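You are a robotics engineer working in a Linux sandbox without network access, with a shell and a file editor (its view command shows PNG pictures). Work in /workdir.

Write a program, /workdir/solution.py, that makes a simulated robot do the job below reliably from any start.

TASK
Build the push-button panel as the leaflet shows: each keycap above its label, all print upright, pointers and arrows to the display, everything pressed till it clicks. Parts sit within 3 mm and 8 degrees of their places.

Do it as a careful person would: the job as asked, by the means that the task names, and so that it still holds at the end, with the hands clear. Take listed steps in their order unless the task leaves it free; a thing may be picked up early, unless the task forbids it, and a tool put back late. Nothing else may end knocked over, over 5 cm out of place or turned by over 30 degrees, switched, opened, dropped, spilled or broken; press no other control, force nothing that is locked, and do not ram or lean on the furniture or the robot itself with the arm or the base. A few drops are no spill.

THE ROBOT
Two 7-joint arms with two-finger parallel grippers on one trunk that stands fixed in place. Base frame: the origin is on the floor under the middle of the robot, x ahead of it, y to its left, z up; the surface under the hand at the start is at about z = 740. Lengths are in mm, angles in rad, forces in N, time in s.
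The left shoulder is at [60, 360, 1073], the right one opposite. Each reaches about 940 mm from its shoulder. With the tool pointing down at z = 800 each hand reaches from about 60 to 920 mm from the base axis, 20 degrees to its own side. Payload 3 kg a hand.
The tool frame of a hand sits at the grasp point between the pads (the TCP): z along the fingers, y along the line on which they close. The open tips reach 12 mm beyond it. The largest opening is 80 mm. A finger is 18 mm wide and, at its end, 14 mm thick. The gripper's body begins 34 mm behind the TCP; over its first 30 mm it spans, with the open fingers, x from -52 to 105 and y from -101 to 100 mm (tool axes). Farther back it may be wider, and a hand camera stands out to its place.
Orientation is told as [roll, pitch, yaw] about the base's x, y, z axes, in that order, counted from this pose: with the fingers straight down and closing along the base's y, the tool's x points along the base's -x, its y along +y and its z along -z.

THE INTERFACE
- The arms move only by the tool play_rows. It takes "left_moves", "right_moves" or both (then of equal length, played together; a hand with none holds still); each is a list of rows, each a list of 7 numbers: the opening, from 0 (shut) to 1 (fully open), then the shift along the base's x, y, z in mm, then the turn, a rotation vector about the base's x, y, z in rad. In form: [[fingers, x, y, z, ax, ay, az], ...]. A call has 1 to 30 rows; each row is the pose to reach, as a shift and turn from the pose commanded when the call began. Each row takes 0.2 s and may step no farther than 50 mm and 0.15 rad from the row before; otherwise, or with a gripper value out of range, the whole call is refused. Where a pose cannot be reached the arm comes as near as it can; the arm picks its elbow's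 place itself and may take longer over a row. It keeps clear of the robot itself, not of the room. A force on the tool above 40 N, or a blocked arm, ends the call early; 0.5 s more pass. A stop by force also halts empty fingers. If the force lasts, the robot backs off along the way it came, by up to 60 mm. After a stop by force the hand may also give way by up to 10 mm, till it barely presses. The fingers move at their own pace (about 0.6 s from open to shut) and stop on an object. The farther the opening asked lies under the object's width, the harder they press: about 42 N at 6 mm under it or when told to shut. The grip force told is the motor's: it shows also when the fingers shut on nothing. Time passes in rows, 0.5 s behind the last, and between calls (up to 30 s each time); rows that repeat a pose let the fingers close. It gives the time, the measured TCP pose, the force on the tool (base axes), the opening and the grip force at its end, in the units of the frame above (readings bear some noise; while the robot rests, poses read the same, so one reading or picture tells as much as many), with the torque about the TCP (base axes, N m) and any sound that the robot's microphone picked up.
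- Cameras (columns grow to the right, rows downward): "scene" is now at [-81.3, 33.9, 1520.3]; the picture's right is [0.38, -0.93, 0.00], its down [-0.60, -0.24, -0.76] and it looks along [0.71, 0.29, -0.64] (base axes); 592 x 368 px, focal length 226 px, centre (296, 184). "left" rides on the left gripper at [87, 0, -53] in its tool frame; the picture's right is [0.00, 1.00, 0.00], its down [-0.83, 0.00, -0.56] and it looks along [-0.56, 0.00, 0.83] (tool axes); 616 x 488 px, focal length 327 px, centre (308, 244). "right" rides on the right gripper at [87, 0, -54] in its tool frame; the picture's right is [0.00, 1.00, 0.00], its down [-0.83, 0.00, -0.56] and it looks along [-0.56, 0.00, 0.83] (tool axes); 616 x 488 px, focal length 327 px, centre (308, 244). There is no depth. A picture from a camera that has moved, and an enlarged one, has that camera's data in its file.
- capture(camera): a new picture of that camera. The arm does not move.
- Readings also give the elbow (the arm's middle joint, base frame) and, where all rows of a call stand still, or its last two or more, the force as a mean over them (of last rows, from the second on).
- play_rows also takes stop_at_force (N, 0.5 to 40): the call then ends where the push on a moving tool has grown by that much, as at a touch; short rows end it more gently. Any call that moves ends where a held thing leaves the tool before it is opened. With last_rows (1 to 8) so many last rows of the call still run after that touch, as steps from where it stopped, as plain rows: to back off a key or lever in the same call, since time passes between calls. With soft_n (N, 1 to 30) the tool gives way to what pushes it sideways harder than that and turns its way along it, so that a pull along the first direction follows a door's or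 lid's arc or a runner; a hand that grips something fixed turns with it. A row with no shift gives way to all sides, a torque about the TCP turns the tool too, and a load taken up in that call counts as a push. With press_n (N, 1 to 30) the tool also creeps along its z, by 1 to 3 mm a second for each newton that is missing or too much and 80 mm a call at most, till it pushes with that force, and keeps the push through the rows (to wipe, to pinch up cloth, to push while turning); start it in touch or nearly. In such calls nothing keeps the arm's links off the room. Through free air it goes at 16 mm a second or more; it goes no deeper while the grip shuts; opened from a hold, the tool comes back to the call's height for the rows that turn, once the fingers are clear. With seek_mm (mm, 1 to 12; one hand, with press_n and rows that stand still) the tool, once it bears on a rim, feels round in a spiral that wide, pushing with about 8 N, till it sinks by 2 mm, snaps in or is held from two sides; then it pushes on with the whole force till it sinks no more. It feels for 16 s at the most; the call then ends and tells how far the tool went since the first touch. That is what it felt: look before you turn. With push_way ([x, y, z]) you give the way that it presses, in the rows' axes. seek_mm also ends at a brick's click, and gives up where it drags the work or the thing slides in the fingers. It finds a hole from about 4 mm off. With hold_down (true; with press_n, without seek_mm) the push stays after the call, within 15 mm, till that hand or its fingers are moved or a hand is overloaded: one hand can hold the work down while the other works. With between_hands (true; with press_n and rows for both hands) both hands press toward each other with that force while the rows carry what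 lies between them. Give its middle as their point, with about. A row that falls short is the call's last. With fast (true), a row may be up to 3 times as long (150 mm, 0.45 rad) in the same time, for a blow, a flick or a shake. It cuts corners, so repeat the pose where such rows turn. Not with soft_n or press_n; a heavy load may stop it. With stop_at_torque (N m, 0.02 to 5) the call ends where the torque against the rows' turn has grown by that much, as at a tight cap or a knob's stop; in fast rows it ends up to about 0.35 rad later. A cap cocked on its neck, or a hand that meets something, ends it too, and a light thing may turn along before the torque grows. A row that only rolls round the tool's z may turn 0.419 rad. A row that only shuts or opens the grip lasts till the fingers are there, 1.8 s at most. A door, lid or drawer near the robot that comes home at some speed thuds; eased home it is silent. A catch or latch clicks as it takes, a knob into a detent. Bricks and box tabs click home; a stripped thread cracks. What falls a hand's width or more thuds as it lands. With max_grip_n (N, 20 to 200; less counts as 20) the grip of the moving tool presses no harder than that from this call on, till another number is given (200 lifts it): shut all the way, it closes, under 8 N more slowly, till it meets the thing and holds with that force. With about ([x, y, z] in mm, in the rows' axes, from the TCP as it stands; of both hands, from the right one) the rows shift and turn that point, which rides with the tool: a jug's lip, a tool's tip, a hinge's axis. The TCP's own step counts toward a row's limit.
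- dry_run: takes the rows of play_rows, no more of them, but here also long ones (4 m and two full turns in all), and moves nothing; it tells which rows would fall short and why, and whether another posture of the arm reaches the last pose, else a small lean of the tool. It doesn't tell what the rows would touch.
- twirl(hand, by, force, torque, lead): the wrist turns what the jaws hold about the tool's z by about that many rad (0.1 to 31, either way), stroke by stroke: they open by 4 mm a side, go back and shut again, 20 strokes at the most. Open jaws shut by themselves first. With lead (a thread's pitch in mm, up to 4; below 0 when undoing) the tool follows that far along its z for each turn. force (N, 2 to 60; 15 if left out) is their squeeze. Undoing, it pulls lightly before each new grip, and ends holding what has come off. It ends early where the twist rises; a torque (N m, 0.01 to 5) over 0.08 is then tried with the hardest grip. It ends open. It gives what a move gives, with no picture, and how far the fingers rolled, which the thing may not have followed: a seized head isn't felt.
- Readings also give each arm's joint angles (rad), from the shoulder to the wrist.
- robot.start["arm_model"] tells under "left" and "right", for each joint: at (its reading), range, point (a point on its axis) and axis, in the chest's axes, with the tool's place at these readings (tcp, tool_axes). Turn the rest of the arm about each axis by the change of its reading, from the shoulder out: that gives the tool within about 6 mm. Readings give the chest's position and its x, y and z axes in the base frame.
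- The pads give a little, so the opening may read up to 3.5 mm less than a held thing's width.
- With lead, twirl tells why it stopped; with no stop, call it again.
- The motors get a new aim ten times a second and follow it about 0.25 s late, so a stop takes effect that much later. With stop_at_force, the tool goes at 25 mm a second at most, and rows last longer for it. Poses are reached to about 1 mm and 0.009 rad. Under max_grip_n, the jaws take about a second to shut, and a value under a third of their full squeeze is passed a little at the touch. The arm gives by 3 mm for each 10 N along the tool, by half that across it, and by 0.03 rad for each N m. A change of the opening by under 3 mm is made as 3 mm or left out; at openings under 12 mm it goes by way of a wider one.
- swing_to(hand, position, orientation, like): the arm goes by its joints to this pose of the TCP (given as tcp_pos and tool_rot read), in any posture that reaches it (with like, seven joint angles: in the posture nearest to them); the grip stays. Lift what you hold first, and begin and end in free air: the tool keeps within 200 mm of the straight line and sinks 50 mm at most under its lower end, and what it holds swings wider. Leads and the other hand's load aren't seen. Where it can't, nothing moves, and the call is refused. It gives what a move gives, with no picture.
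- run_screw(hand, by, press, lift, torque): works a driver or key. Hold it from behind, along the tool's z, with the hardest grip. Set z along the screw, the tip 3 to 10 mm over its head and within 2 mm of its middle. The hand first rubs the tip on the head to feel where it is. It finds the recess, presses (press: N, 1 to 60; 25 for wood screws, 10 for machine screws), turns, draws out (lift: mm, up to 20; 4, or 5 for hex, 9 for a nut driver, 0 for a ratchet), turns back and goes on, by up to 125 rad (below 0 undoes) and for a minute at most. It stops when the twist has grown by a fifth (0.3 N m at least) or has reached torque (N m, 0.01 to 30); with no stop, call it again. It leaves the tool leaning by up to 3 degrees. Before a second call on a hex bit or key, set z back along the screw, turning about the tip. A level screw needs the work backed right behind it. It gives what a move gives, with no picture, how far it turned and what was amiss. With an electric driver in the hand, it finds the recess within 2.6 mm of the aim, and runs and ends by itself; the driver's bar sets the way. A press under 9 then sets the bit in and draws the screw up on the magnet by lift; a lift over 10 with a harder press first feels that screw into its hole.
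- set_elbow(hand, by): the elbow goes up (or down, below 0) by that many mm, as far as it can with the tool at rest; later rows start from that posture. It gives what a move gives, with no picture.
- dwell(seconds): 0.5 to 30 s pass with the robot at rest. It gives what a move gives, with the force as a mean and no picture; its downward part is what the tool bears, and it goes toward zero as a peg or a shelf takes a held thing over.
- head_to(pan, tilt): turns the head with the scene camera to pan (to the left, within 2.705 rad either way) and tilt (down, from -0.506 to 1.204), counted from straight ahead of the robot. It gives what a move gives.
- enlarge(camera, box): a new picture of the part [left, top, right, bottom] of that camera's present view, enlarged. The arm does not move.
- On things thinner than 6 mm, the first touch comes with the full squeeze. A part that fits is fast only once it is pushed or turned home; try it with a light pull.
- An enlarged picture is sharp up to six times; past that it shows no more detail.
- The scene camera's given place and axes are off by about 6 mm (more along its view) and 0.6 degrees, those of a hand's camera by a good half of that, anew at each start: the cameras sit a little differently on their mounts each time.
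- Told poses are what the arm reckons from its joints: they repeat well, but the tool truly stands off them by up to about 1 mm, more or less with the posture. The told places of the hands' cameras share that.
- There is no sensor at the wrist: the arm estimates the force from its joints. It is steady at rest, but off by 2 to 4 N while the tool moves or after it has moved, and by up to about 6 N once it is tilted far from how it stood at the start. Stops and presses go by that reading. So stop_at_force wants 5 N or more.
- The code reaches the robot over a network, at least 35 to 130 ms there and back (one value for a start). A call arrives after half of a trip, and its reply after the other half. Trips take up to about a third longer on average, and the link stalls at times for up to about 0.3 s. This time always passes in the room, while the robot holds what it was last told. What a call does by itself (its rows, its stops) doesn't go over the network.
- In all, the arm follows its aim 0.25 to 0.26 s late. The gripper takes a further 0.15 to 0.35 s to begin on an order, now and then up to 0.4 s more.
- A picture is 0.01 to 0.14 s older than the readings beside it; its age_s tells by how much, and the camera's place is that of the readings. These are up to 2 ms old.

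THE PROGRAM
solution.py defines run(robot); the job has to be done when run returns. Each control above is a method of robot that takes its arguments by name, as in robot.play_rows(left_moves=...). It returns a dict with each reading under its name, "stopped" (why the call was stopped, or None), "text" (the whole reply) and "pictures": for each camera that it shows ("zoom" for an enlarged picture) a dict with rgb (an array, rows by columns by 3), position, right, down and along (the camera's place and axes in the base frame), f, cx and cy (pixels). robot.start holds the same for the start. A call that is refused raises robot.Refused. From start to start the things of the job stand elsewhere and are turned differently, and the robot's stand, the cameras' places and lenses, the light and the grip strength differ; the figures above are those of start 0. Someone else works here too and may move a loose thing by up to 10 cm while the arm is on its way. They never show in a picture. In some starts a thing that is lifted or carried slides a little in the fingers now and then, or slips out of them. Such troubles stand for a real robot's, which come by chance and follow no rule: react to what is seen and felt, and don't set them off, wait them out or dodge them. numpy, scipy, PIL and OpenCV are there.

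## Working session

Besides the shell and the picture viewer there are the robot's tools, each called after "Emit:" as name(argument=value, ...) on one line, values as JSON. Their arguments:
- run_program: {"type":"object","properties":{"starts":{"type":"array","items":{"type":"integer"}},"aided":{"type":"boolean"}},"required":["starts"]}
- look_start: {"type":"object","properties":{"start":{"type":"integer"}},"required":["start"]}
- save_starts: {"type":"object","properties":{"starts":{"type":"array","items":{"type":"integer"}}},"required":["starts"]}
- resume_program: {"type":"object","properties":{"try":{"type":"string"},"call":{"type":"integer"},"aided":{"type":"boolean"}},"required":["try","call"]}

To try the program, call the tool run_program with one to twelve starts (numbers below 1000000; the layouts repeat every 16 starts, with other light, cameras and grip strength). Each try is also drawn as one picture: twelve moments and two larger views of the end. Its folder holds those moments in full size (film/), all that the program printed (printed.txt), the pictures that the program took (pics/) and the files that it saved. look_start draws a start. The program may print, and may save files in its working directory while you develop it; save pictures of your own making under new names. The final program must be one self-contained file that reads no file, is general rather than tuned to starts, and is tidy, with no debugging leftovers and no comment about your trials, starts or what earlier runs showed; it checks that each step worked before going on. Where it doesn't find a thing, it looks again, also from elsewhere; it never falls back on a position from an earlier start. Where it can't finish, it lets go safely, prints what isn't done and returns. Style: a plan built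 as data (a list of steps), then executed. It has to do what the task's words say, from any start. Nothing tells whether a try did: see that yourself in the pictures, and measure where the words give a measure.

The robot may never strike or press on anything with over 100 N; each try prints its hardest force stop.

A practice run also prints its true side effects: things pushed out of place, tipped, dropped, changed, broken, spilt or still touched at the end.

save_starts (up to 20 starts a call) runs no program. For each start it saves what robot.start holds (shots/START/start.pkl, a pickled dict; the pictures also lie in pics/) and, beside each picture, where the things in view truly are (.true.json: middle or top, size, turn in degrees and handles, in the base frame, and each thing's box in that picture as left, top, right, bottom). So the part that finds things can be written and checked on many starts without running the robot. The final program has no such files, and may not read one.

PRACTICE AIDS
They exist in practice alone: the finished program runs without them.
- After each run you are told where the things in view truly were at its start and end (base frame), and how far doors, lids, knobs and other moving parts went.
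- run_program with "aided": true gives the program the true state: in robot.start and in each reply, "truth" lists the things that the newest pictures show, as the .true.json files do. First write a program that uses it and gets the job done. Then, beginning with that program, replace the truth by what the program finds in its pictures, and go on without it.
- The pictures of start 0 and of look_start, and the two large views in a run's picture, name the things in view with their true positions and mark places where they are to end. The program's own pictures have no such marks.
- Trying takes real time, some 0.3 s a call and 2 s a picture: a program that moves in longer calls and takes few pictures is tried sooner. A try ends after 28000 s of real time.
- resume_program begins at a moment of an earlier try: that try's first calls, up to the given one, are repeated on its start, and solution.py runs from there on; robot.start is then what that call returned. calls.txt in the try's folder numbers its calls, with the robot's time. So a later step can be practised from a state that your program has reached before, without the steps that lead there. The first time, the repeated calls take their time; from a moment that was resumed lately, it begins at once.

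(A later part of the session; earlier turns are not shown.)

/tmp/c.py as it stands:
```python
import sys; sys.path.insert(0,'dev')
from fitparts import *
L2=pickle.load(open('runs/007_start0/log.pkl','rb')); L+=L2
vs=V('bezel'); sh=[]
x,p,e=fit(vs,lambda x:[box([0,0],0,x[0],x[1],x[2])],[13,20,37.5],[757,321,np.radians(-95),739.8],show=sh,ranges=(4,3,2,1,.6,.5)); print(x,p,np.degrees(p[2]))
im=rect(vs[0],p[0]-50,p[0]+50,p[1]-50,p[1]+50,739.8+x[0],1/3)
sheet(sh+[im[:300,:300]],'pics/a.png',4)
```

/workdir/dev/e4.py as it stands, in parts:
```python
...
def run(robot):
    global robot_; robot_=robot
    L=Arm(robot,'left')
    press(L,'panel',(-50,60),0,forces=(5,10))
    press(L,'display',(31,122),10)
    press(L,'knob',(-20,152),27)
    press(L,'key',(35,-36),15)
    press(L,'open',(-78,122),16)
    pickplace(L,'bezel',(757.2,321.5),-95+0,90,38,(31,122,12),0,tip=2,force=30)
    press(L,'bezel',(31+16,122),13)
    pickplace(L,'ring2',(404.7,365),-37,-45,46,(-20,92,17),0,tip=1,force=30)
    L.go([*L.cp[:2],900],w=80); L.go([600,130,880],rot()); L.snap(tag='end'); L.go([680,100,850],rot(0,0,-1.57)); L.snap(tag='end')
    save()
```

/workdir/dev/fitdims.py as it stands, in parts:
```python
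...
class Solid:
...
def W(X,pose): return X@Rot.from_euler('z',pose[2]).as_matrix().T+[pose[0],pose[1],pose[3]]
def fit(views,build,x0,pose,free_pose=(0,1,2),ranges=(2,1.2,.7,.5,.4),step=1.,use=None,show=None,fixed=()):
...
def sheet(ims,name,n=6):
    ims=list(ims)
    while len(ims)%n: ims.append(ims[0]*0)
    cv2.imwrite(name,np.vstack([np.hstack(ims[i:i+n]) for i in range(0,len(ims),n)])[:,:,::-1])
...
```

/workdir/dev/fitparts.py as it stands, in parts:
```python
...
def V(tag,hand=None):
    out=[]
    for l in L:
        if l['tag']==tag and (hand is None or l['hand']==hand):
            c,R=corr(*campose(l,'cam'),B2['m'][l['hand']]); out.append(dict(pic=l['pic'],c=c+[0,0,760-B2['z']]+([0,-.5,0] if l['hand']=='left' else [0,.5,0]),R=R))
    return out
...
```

View /workdir/pics/a.png

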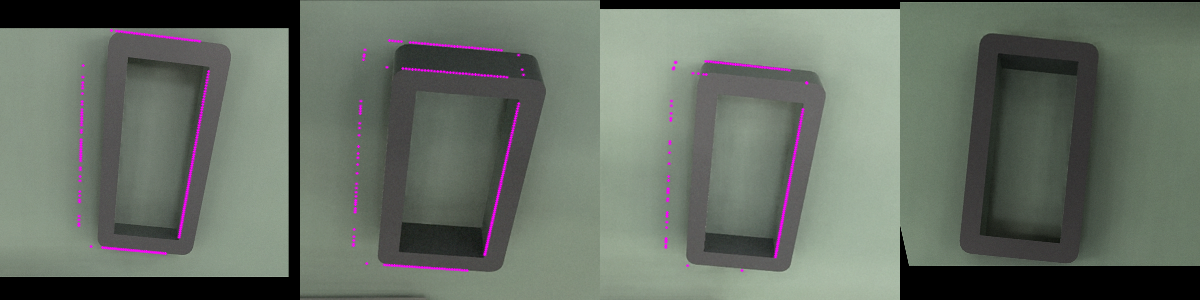

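```bash
cd /workdir; sed -i 's/\[757,321,np/[757,328,np/' /tmp/c.py; python3 /tmp/c.py | tee /tmp/o.txt; python3 - <<'EOF'
import re
t=open('/tmp/o.txt').read(); n=[float(a) for a in re.findall(r'-?\d+\.?\d*',t)]
s=open('/workdir/dev/e4.py').read().replace("(757.2,321.5),-95+0,90,38",f"({n[3]},{n[4]+.4}),{n[7]:.1f},-90+180-180+0 if False else 90,40").replace("-90+180-180+0 if False else ","")
open('/workdir/dev/e4.py','w').write(s)
EOF
grep bezel dev/e4.py; cat dev/exp_base.py dev/e4.py > solution.py
```

```text
[13.62 19.94 36.92] [757.71 328.39  -1.67 739.8 ] -95.7258673051031
    pickplace(L,'bezel',(757.71,328.78999999999996),-95.7,90,40,(31,122,12),0,tip=2,force=30)
    press(L,'bezel',(31+16,122),13)
```

Emit:
resume_program(try="007_start0", call=234)

```text
start 0: the program ran to its end; ended at 391 s after 126 calls; force stops 1, the hardest at 52 N; side effects: none; picture: runs/008_start0/film.png
truly, at the start (base frame, mm): time dial ring middle [509.0, 228.0, 744.0], turned -154.0 degrees; power dial ring middle [404.0, 365.0, 744.0], turned -127.0 degrees; button spring middle [795.0, 181.0, 746.0], turned -156.0 degrees; seven keycap middle [675.0, -131.0, 746.0], turned 104.0 degrees; start keycap middle [709.0, -204.0, 746.0], turned -88.0 degrees; two keycap middle [548.0, -185.0, 746.0], turned 66.0 degrees; four keycap middle [772.0, -140.0, 746.0], turned 125.0 degrees; nine keycap middle [581.0, -252.0, 746.0], turned 178.0 degrees; zero keycap middle [469.0, -38.0, 746.0], turned -134.0 degrees; stop keycap middle [788.0, 132.0, 746.0], turned -174.0 degrees; one keycap middle [732.0, -92.0, 746.0], turned 145.0 degrees; six keycap middle [511.0, 7.0, 746.0], turned -81.0 degrees; three keycap middle [456.0, 45.0, 746.0],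 turned 7.0 degrees; eight keycap middle [553.0, -70.0, 746.0], turned -98.0 degrees; five keycap middle [627.0, -154.0, 746.0], turned 13.0 degrees; pointer knob middle [672.0, 319.0, 749.0], turned -5.0 degrees
truly, at the end (base frame, mm): time dial ring middle [667.0, 196.0, 764.0], turned -90.0 degrees; power dial ring middle [666.0, 136.0, 764.0], turned -88.0 degrees; seven keycap middle [675.0, -131.0, 746.0], turned 104.0 degrees; start keycap middle [709.0, -204.0, 746.0], turned -88.0 degrees; two keycap middle [548.0, -185.0, 746.0], turned 66.0 degrees; four keycap middle [772.0, -140.0, 746.0], turned 125.0 degrees; nine keycap middle [581.0, -252.0, 746.0], turned 178.0 degrees; zero keycap middle [469.0, -38.0, 746.0], turned -134.0 degrees; stop keycap middle [788.0, 132.0, 746.0], turned -174.0 degrees; one keycap middle [732.0, -92.0, 746.0], turned 145.0 degrees; six keycap middle [687.0, 8.0, 769.0], turned -90.0 degrees; three keycap middle [722.0, 8.0, 769.0], turned -90.0 degrees; eight keycap middle [652.0, 44.0, 769.0], turned -90.0 degrees; five keycap middle [627.0, -154.0, 746.0], turned 13.0 degrees; pointer knob middle [666.0, 196.0, 778.0], turned -90.0 degrees; clock display middle [717.0, 166.0, 766.0], turned -90.0 degrees
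```

```bash
cd /workdir; grep -v '^SHORT' runs/008_start0/notes.txt | sed -e 's/stopped in row \([0-9]*\) (left hand): the force on the tool changed by as much as was asked; the commanded pose now lies on the row.s line, as far along as the tool got/STOPF\1/' -e 's/ssf: [0-9], the hardest at [0-9]* N//' -e 's/.s line, as far.*//' | cut -c1-160; cat > /tmp/c.py <<'EOF'
import pickle, numpy as np, cv2
L=pickle.load(open('runs/008_start0/log.pkl','rb'))
f=[cv2.resize(l['pic']['rgb'],(308,244),interpolation=cv2.INTER_AREA) for l in L if l['tag'] not in('end',)]
e=np.hstack([l['pic']['rgb'] for l in L if l['tag']=='end'])
cv2.imwrite('pics/a.png',np.vstack([np.hstack(f[1:5]),np.hstack(f[6:10]),e])[:,:,::-1])
EOF
python3 /tmp/c.py
```

```text
panel touch [-0.6 -0.8  0.5] [-1.   0.8  3.5] row
  press 5 [-0.6 -0.7  0.4] [-1.2  1.   3.7]  242.5
  press 10 [-0.4 -0.8  0.4] [-3.6  2.1 10.1]  244.1
  rest [-0.4 -0.8  0.4] [-3.5  2.2 10. ]
  up5 [-0.2 -0.7  2.5] [-0.7  0.5  2.7]
  up [-0.7  0.1 36.9]
display touch [0.6 0.  2.9] [-0.9  0.7  3.9] row
  press 10 [ 0.7 -0.1  2.7] [-3.8  1.7  9.4]  253.2
  press 15 [ 0.7 -0.1  2.6] [-6.1  2.6 14.9]  254.7
  press 20 [ 0.7 -0.1  2.5] [-8.2  3.5 18.8]  256.2
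  press 25 [ 0.8 -0.2  2.4] [-10.7   4.1  24.4]  257.8
  press 30 [0.4 0.  1.5] [-13.8   5.5  29.9] heard: snap |  259.4
  rest [0.4 0.  1.5] [-13.7   5.6  30. ]
  up5 [0.4 0.  1.5] [-9.5  4.1 19.9]
  up [-0.3  0.6 26. ]
knob touch [ 0.6 -0.4  1.3] [-0.3  0.3  2.7] row
  press 10 [ 0.7 -0.4  1.2] [-2.7  1.2  9.2]  267.8
  press 15 [ 0.7 -0.4  1.1] [-5.3  1.8 15.4]  269.3
  press 20 [ 0.7 -0.4  1. ] [-8.   2.7 22. ]  270.9
  press 25 [ 0.5 -0.3  0. ] [-10.8   5.2  25.1] heard: snap |  272.4
  press 30 [ 0.5 -0.3  0. ] [-12.4   5.7  29.6]  274.0
  rest [ 0.5 -0.4  0. ] [-12.2   5.7  29.6]
  up5 [ 0.5 -0.3  0. ] [-7.2  2.9 20.4]
  up [ 0.5 -0.4 27. ]
key touch [ 0.1 -0.6  0.7] [0.9 1.6 4.2] row
  press 10 [ 0.1 -0.6  0.7] [0.1 1.  8.9]  283.4
  press 15 [ 0.2 -0.6  0.6] [-1.8  2.6 14. ]  285.0
  press 20 [ 0.3 -0.6  0.6] [-5.   4.1 19.4]  286.6
  press 25 [ 0.5 -0.5  0.6] [-7.1  5.4 24.5]  288.1
  press 30 [ 0.6 -0.5  0.5] [-9.9  7.  29.9]  289.6
  rest [ 1.  -0.5  0.6] [-9.7  6.8 29.9]
  up5 [ 1.  -0.5  0.7] [-4.1  4.8 21.1]
  up [ 0.1  0.4 24.9]
open touch [-0.8 -0.7  1.6] [0.  1.3 2.5] row
  press 10 [-0.6 -0.7  1.5] [-4.5  2.   9.5]  299.9
  press 15 [-0.6 -0.7  1.4] [-6.8  2.8 14.4]  301.5
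  press 20 [-0.6 -0.8  1.3] [-6.9  4.4 20.5]  303.0
  press 25 [-0.6 -0.8  1.3] [-8.7  4.7 25. ]  304.6
  press 30 [-0.6 -0.8  1.3] [-9.1  3.7 28.9]  306.1
  rest [-0.6 -0.9  1.3] [-9.2  3.3 28.9]
  up5 [-0.6 -0.9  1.3] [-5.7  2.2 20.4]
  up [ 0.3  0.  28.2]
bezel grip 39.0 41.4 [ 0.39  0.21 -0.1 ] [0.3 0.6 3.1] 
  over 1 [ 0.2 -0.1 15.7] [0.1 2.3 1.1] 39.0 
  touch [0.7 0.1 1.2] [ 0.3 -0.1  3.5]  | STOPF10
  press 8 [0.9 0.  1. ] [-2.4  0.5  8.8] 39.0 
  press 15 [ 1.  -0.1  1. ] [-5.1  1.3 14.8] 39.0 
  press 30 [0.2 0.  0. ] [-11.8   3.6  28.7] 39.0 heard: snap | 
  open [0.1 0.  0. ] [ 0.7 -0.1  3. ] 44.0 
  up 
bezel touch [ 0.1 -0.3  0.7] [0.6 0.1 1.7] row
  press 10 [ 0.1 -0.3  0.6] [-3.2  1.3  9. ]  348.8
  press 15 [ 0.1 -0.3  0.6] [-6.   2.3 14.9]  350.4
  press 20 [ 0.2 -0.3  0.6] [-8.2  3.2 18.7]  351.9
  press 25 [ 0.2 -0.4  0.6] [-11.1   4.   24.5]  353.5
  press 30 [ 0.2 -0.3  0.5] [-14.    4.8  30.1]  355.0
  rest [ 0.2 -0.3  0.5] [-14.2   4.6  30.1]
  up5 [ 0.2 -0.3  0.6] [-9.5  3.1 20.8]
  up [ 0.7 -0.6 24.9]
ring2 grip 45.0 42.5 [-0.3  0.4  0.2] [0.9 0.8 1.2] 
  over 4 [ 0.  -0.9 20.5] [0.9 1.4 3.5] 45.0 
  touch [ 0.3 -0.9 12.3] [0.8 0.9 2.9]  | STOPF6
  press 8 [ 0.3 -0.9 12. ] [-1.   0.   8.4] 45.0 
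  press 15 [ 0.5 -1.3 11.8] [-5.8  0.7 14.2] 45.0 
  press 30 [ 0.2 -1.1 11.1] [-13.2   3.3  29.9] 45.0 
  open [ 0.6 -0.8 11.3] [ 0.1 -0.5  3.8] 50.0 
  up 
```

View /workdir/pics/a.png

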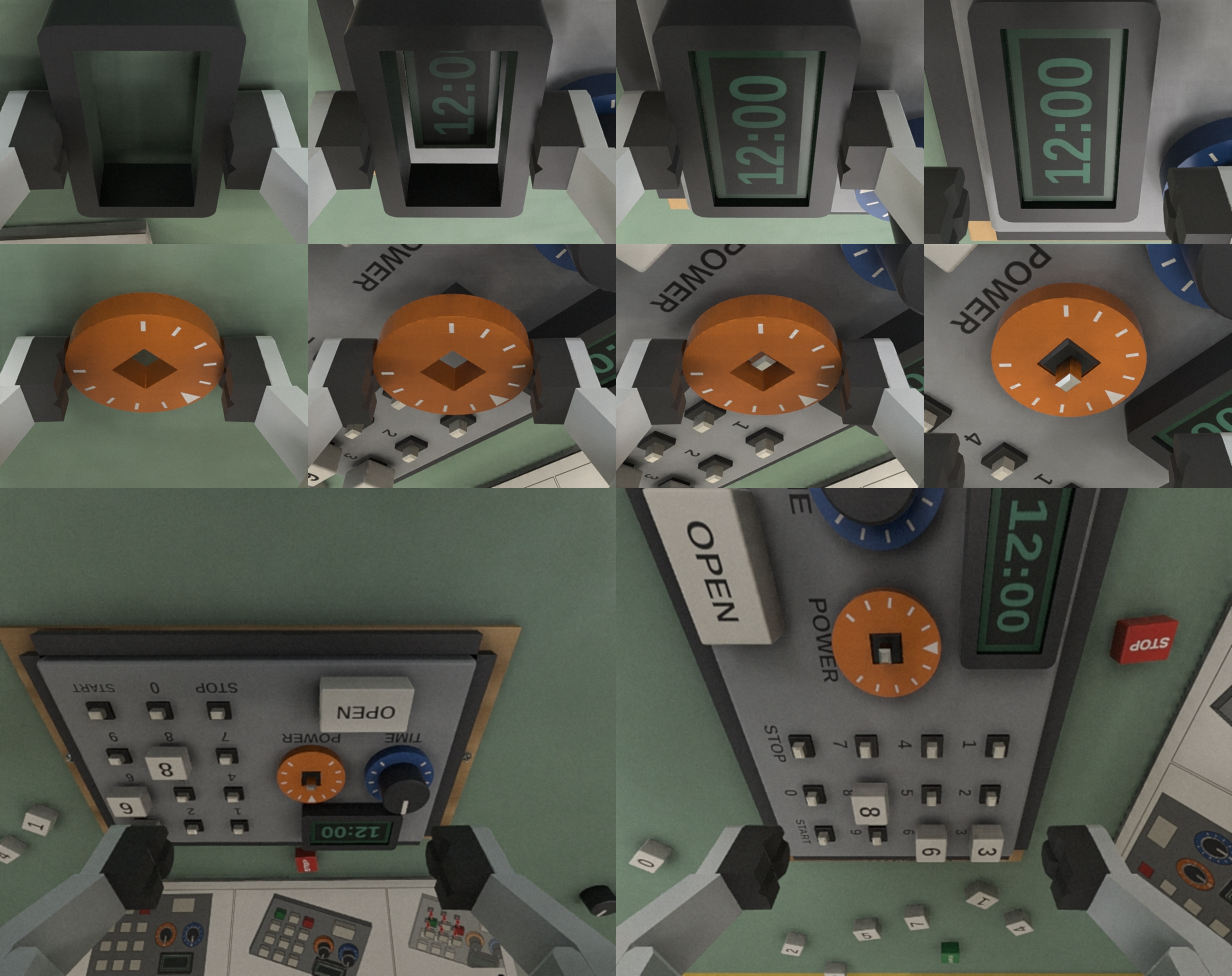

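```bash
cd /workdir; cat > dev/glyphs.py <<'EOF'
import sys; sys.path.insert(0,'dev')
from fitparts import *
import json, base64
L7=pickle.load(open('runs/007_start0/log.pkl','rb'))
truth={t['name'].split()[0]:t for t in json.load(open('shots/0/pics/000_scene.true.json'))['things']}
def face(v,pose,z,hx,hy,res):
    xs=-(np.arange(int(2*hx/res))+.5)*res+hx; ys=-(np.arange(int(2*hy/res))+.5)*res+hy
    g=np.stack([*np.meshgrid(xs,ys,indexing='ij'),np.full((len(xs),len(ys)),z)],-1); uv=P(v,W(g,pose)).astype(np.float32)
    return cv2.remap(v['pic']['rgb'],uv[...,0],uv[...,1],cv2.INTER_CUBIC)
def ink(im,res,ch=1):
    g=cv2.GaussianBlur(im[...,ch].astype(np.float32),(0,0),1.5); bg=np.median(np.r_[g[0],g[-1],g[:,0],g[:,-1]]); lo,hi=np.percentile(g,[3,97]); fg=lo if bg-lo>hi-bg else hi
    a=(g-bg)/(fg-bg); m=a>.5; r,c=np.nonzero(m); H,Wd=m.shape
    box=(r.min(),r.max()+1,c.min(),c.max()+1)
    return a,box,((H/2-(box[0]+box[1])/2)*res,(Wd/2-(box[2]+box[3])/2)*res,(box[1]-box[0])*res,(box[3]-box[2])*res)
words=dict(zero='0',one='1',two='2',three='3',four='4',five='5',six='6',seven='7',eight='8',nine='9',stop='STOP',start='START')
def rbox(a,b,h,r): return Solid([0,0],[(0,a,b),(h-r,a,b),(h-.3*r,a-.3*r,b-.3*r),(h,a-r,b-r)])
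G={}; ims=[]; res=.025
for n,w in words.items():
    t=truth[n]; v=V(n,'left' if n=='stop' else 'right')[0]
    x,p,e=fit([v],lambda x:[box([0,0],0,x[0],x[1],x[2])],[11.3,9.35,11.35],[t['centre'][0]+.5,t['centre'][1],np.radians(t['yaw']+90),739.8],ranges=(2,1,.6,.4,.4),use=lambda o,X:X[:,2]>11,fixed=(0,))
    a,b,m=ink(face(v,p,11.5,8,10,res),res,0 if w=='START' else 1); G[w]=a[b[0]:b[1],b[2]:b[3]]; print(w,x,np.array(m))
    ims.append(cv2.resize(face(v,p,11.5,12,12,.05),(200,200),interpolation=cv2.INTER_AREA))
L+=L7
for tag,w,dims,pose,h,hw in [('open0','OPEN',[16,13.8,25.8],[428.3,186.5,np.radians(96.9),739.8],16.3,(8,20)),('display0','12:00',[10.2,12.9,29.5],[660.8,410.4,np.radians(116.5),739.8],10.5,(8.5,25))]:
    v=V(tag[:-1])[2 if w=='OPEN' else 0]; x,p,e=fit([v],lambda x:[box([0,0],0,x[0],x[1],x[2])],dims,pose,ranges=(2,1,.6,.4,.4),use=lambda o,X:X[:,2]>9,fixed=(0,))
    a,b,m=ink(face(v,p,h,*hw,res),res); G[w]=a[b[0]:b[1],b[2]:b[3]]; print(w,x,np.array(m)); ims.append(cv2.resize(face(v,p,h,32,32,.1),(200,200),interpolation=cv2.INTER_AREA))
pose=[686.67,44.3,0,760]
for n in names:
    c=X[names.index(n)]; a,b,m=ink(face(V1[-1],[c[0],c[1],0,760],0,5.1,{1:5,4:14,5:21}[len(n)],res),res)
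    print('label',n,(c[:2]-pose[:2]+m[:2]).round(2),np.array(m[2:]))
    if n in('TIME','POWER'): G[n]=a[b[0]:b[1],b[2]:b[3]]
pickle.dump(G,open('dev/glyphs.pkl','wb'))
for n,z,pose,h in [('ring',7.5,[510.1,227.5,np.radians(-64),739.8],25),('knob',18,[673.2,318.8,np.radians(85),739.8],20),('bezel',13.6,[757.7,328.4,np.radians(-95.7),739.8],40)]:
    ims.append(cv2.resize(face(V(n)[0],pose,z,h,h,.1),(200,200),interpolation=cv2.INTER_AREA))
sheet(ims,'pics/a.png',6)
EOF
python3 dev/glyphs.py
```

```text
0 [11.3   9.38 11.36] [ 0.16  0.09 11.62  7.83]
1 [11.3   9.35 11.35] [ 0.   -1.65 16.   16.7 ]
2 [11.3   9.36 11.5 ] [-0.05  0.08 11.65  8.05]
3 [11.3   9.5  12.04] [ 0.01 -0.65 11.62  8.15]
4 [11.3   9.34 11.36] [ 0.05 -0.01 11.65  9.08]
5 [11.3   9.35 12.02] [ 0.15 -0.74 11.65  8.28]
6 [11.3   9.34 11.52] [ 1.79  0.   11.68  7.95]
7 [11.3  10.08 11.35] [-0.74 -0.03 11.68  7.95]
8 [11.3   9.31 11.49] [ 1.85  0.08 11.65  8.1 ]
9 [11.3  9.5 12.1] [ 0.11  1.   11.62  7.95]
STOP [11.3   9.32 10.29] [-0.01  1.5   4.83 17.  ]
START [11.3   9.41 11.35] [ 0.38 -0.05  3.9  17.25]
OPEN [16.   13.89 24.92] [ 0.64  0.08  8.18 31.95]
12:00 [10.2  12.9  29.95] [ 0.06 -0.15 12.53 43.2 ]
label START [-84.52 -35.78] [ 5.43 24.6 ]
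label 0 [-84.6    0.34] [7.28 4.78]
label STOP [-84.62  36.4 ] [ 6.6  24.62]
label 9 [-49.72 -35.86] [7.23 4.85]
label 8 [-49.75   0.11] [7.33 4.95]
label 7 [-49.66  36.22] [7.18 4.85]
label 6 [-14.76 -35.91] [7.3  4.85]
label 5 [-14.66   0.15] [7.18 5.  ]
label 4 [-14.66  36.18] [7.18 5.5 ]
label 3 [ 20.18 -35.83] [7.3  4.88]
label 2 [20.27  0.27] [7.18 4.88]
label 1 [20.29 35.99] [7.18 4.75]
label POWER [-48.42  91.99] [ 7.3  37.68]
label TIME [-48.35 152.29] [ 7.23 24.55]
```

View /workdir/pics/a.png

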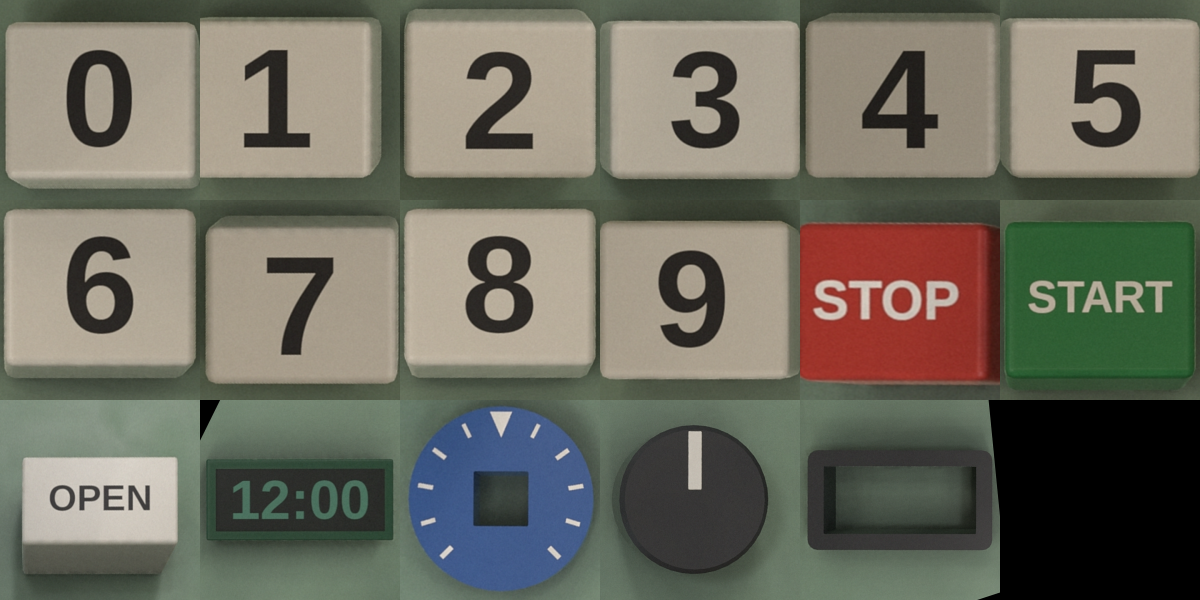

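```bash
cd /workdir; ls; ls dev; ls runs; cat dev/exp_base.py
```

```text
dev
pics
runs
shots
solution.py
start0
ba1.pkl
ba1.py
ba2.pkl
ba2.py
e1.py
e2.py
e3.py
e4.py
exp_base.py
fitdims.py
fitparts.py
fitparts2.py
geo.py
glyphs.pkl
glyphs.py
leaf.py
parts.pkl
002_start1
003_start1
004_start0
004_start2
004_start3
004_start4
005_start0
006_start0
007_start0
008_start0
import numpy as np, pickle, cv2
from scipy.spatial.transform import Rotation as Rot
R0=np.diag([-1.,1,-1])
np.set_printoptions(precision=3,suppress=True,linewidth=200)
def rot(roll=0,pitch=0,yaw=0): return Rot.from_euler('xyz',[roll,pitch,yaw]).as_matrix()@R0
LOG=[]
class Arm:
    def __init__(s,robot,h):
        s.robot=robot; s.h=h; s.upd(robot.start); s.cp=s.p.copy(); s.cR=s.R.copy(); s.g=min(1,s.w/80)
    def upd(s,r):
        s.r=r; s.p=np.array(r[s.h+'_tcp_pos']); s.R=rot(*r[s.h+'_tool_rot']); s.w=r[s.h+'_gripper_width']; s.f=np.array(r[s.h+'_force']); s.q=np.array(r[s.h+'_joint angles'])
    def rows(s,p,R,g,step=45,hold=0):
        d=np.array(p)-s.cp; v=Rot.from_matrix(R@s.cR.T).as_rotvec()
        n=int(max(np.linalg.norm(d)/step,np.linalg.norm(v)/0.14))+1
        return [[g,*(d*(i+1)/n),*(v*(i+1)/n)] for i in range(n)]+[[g,*d,*v]]*hold
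    def go(s,p=None,R=None,w=None,step=45,hold=0,**kw):
        p=s.cp if p is None else np.array(p,float); R=s.cR if R is None else R
        if w is not None: s.g=w/80
        rows=s.rows(p,R,s.g,step,hold)
        if len(rows)>30:
            v=Rot.from_matrix(R@s.cR.T).as_rotvec()
            s.go((p+s.cp)/2,Rot.from_rotvec(v/2).as_matrix()@s.cR,step=step,**kw); return s.go(p,R,step=step,hold=hold,**kw)
        r=s.robot.play_rows(**{s.h+'_moves':[[float(x) for x in a] for a in rows]},**kw)
        s.upd(r)
        if r['stopped'] or np.linalg.norm(s.p-p)>2.5:
            s.cp=s.p.copy(); s.cR=s.R.copy(); note('SHORT',s.h,p,s.p,r['stopped'],extra(r))
        else: s.cp=p.copy(); s.cR=R.copy()
        return r
    def err(s): return s.p-s.cp, Rot.from_matrix(s.R@s.cR.T).as_rotvec()*1000
    def snap(s,box=None,tag=''):
        r=s.robot.capture(camera=s.h) if box is None else s.robot.enlarge(camera=s.h,box=[int(b) for b in box])
        pic=list(r['pictures'].values())[0]
        LOG.append(dict(tag=tag,hand=s.h,p=s.p.copy(),R=s.R.copy(),q=s.q.copy(),w=s.w,pic=pic,truth=r.get('truth')))
        return pic
def proj(p,X):
    d=np.array(X)-p["position"]; z=d@p["along"]
    return np.stack([p["cx"]+p["f"]*(d@p["right"])/z, p["cy"]+p["f"]*(d@p["down"])/z],-1)
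def extra(r):
    return ' | '.join(l for l in r['text'].split('\n') if not l.startswith(('left_','right_','chest','head','time','left joints','right joints')))
def save(): pickle.dump(LOG,open('log.pkl','wb'))
CAM=np.array([86.5,0,-53.6]); ALONG=np.array([-.563,0,.827])
def view(target,dist,pitch,yaw):
    R=rot(0,pitch,yaw); return np.array(target)-R@(CAM+ALONG*dist),R

def note(*a):
    with open('notes.txt','a') as f: print(*a,file=f)
def zoom(A,X,half,tag):
    pic=A.last if hasattr(A,'last') else None
    c=A.p+A.R@CAM; a=A.R@ALONG; r=A.R@np.array([0,1.,0]); p=dict(position=c,along=a,right=r,down=np.cross(a,r),f=326.6,cx=308,cy=244)
    u,v=proj(p,X); h=max(half*326.6/((np.array(X)-c)@a),41); w=h*616/488
    u=np.clip(u,w,616-w); v=np.clip(v,h,488-h)
    return A.snap([u-w,v-h,u+w,v+h],tag)
def over(X,height,ang,yaw):
    R=rot(0,0,yaw); back=(height+53.6)*np.tan(ang)-86.5
    return np.array(X)+[0,0,height]+R@np.array([back,0,0]),R
```

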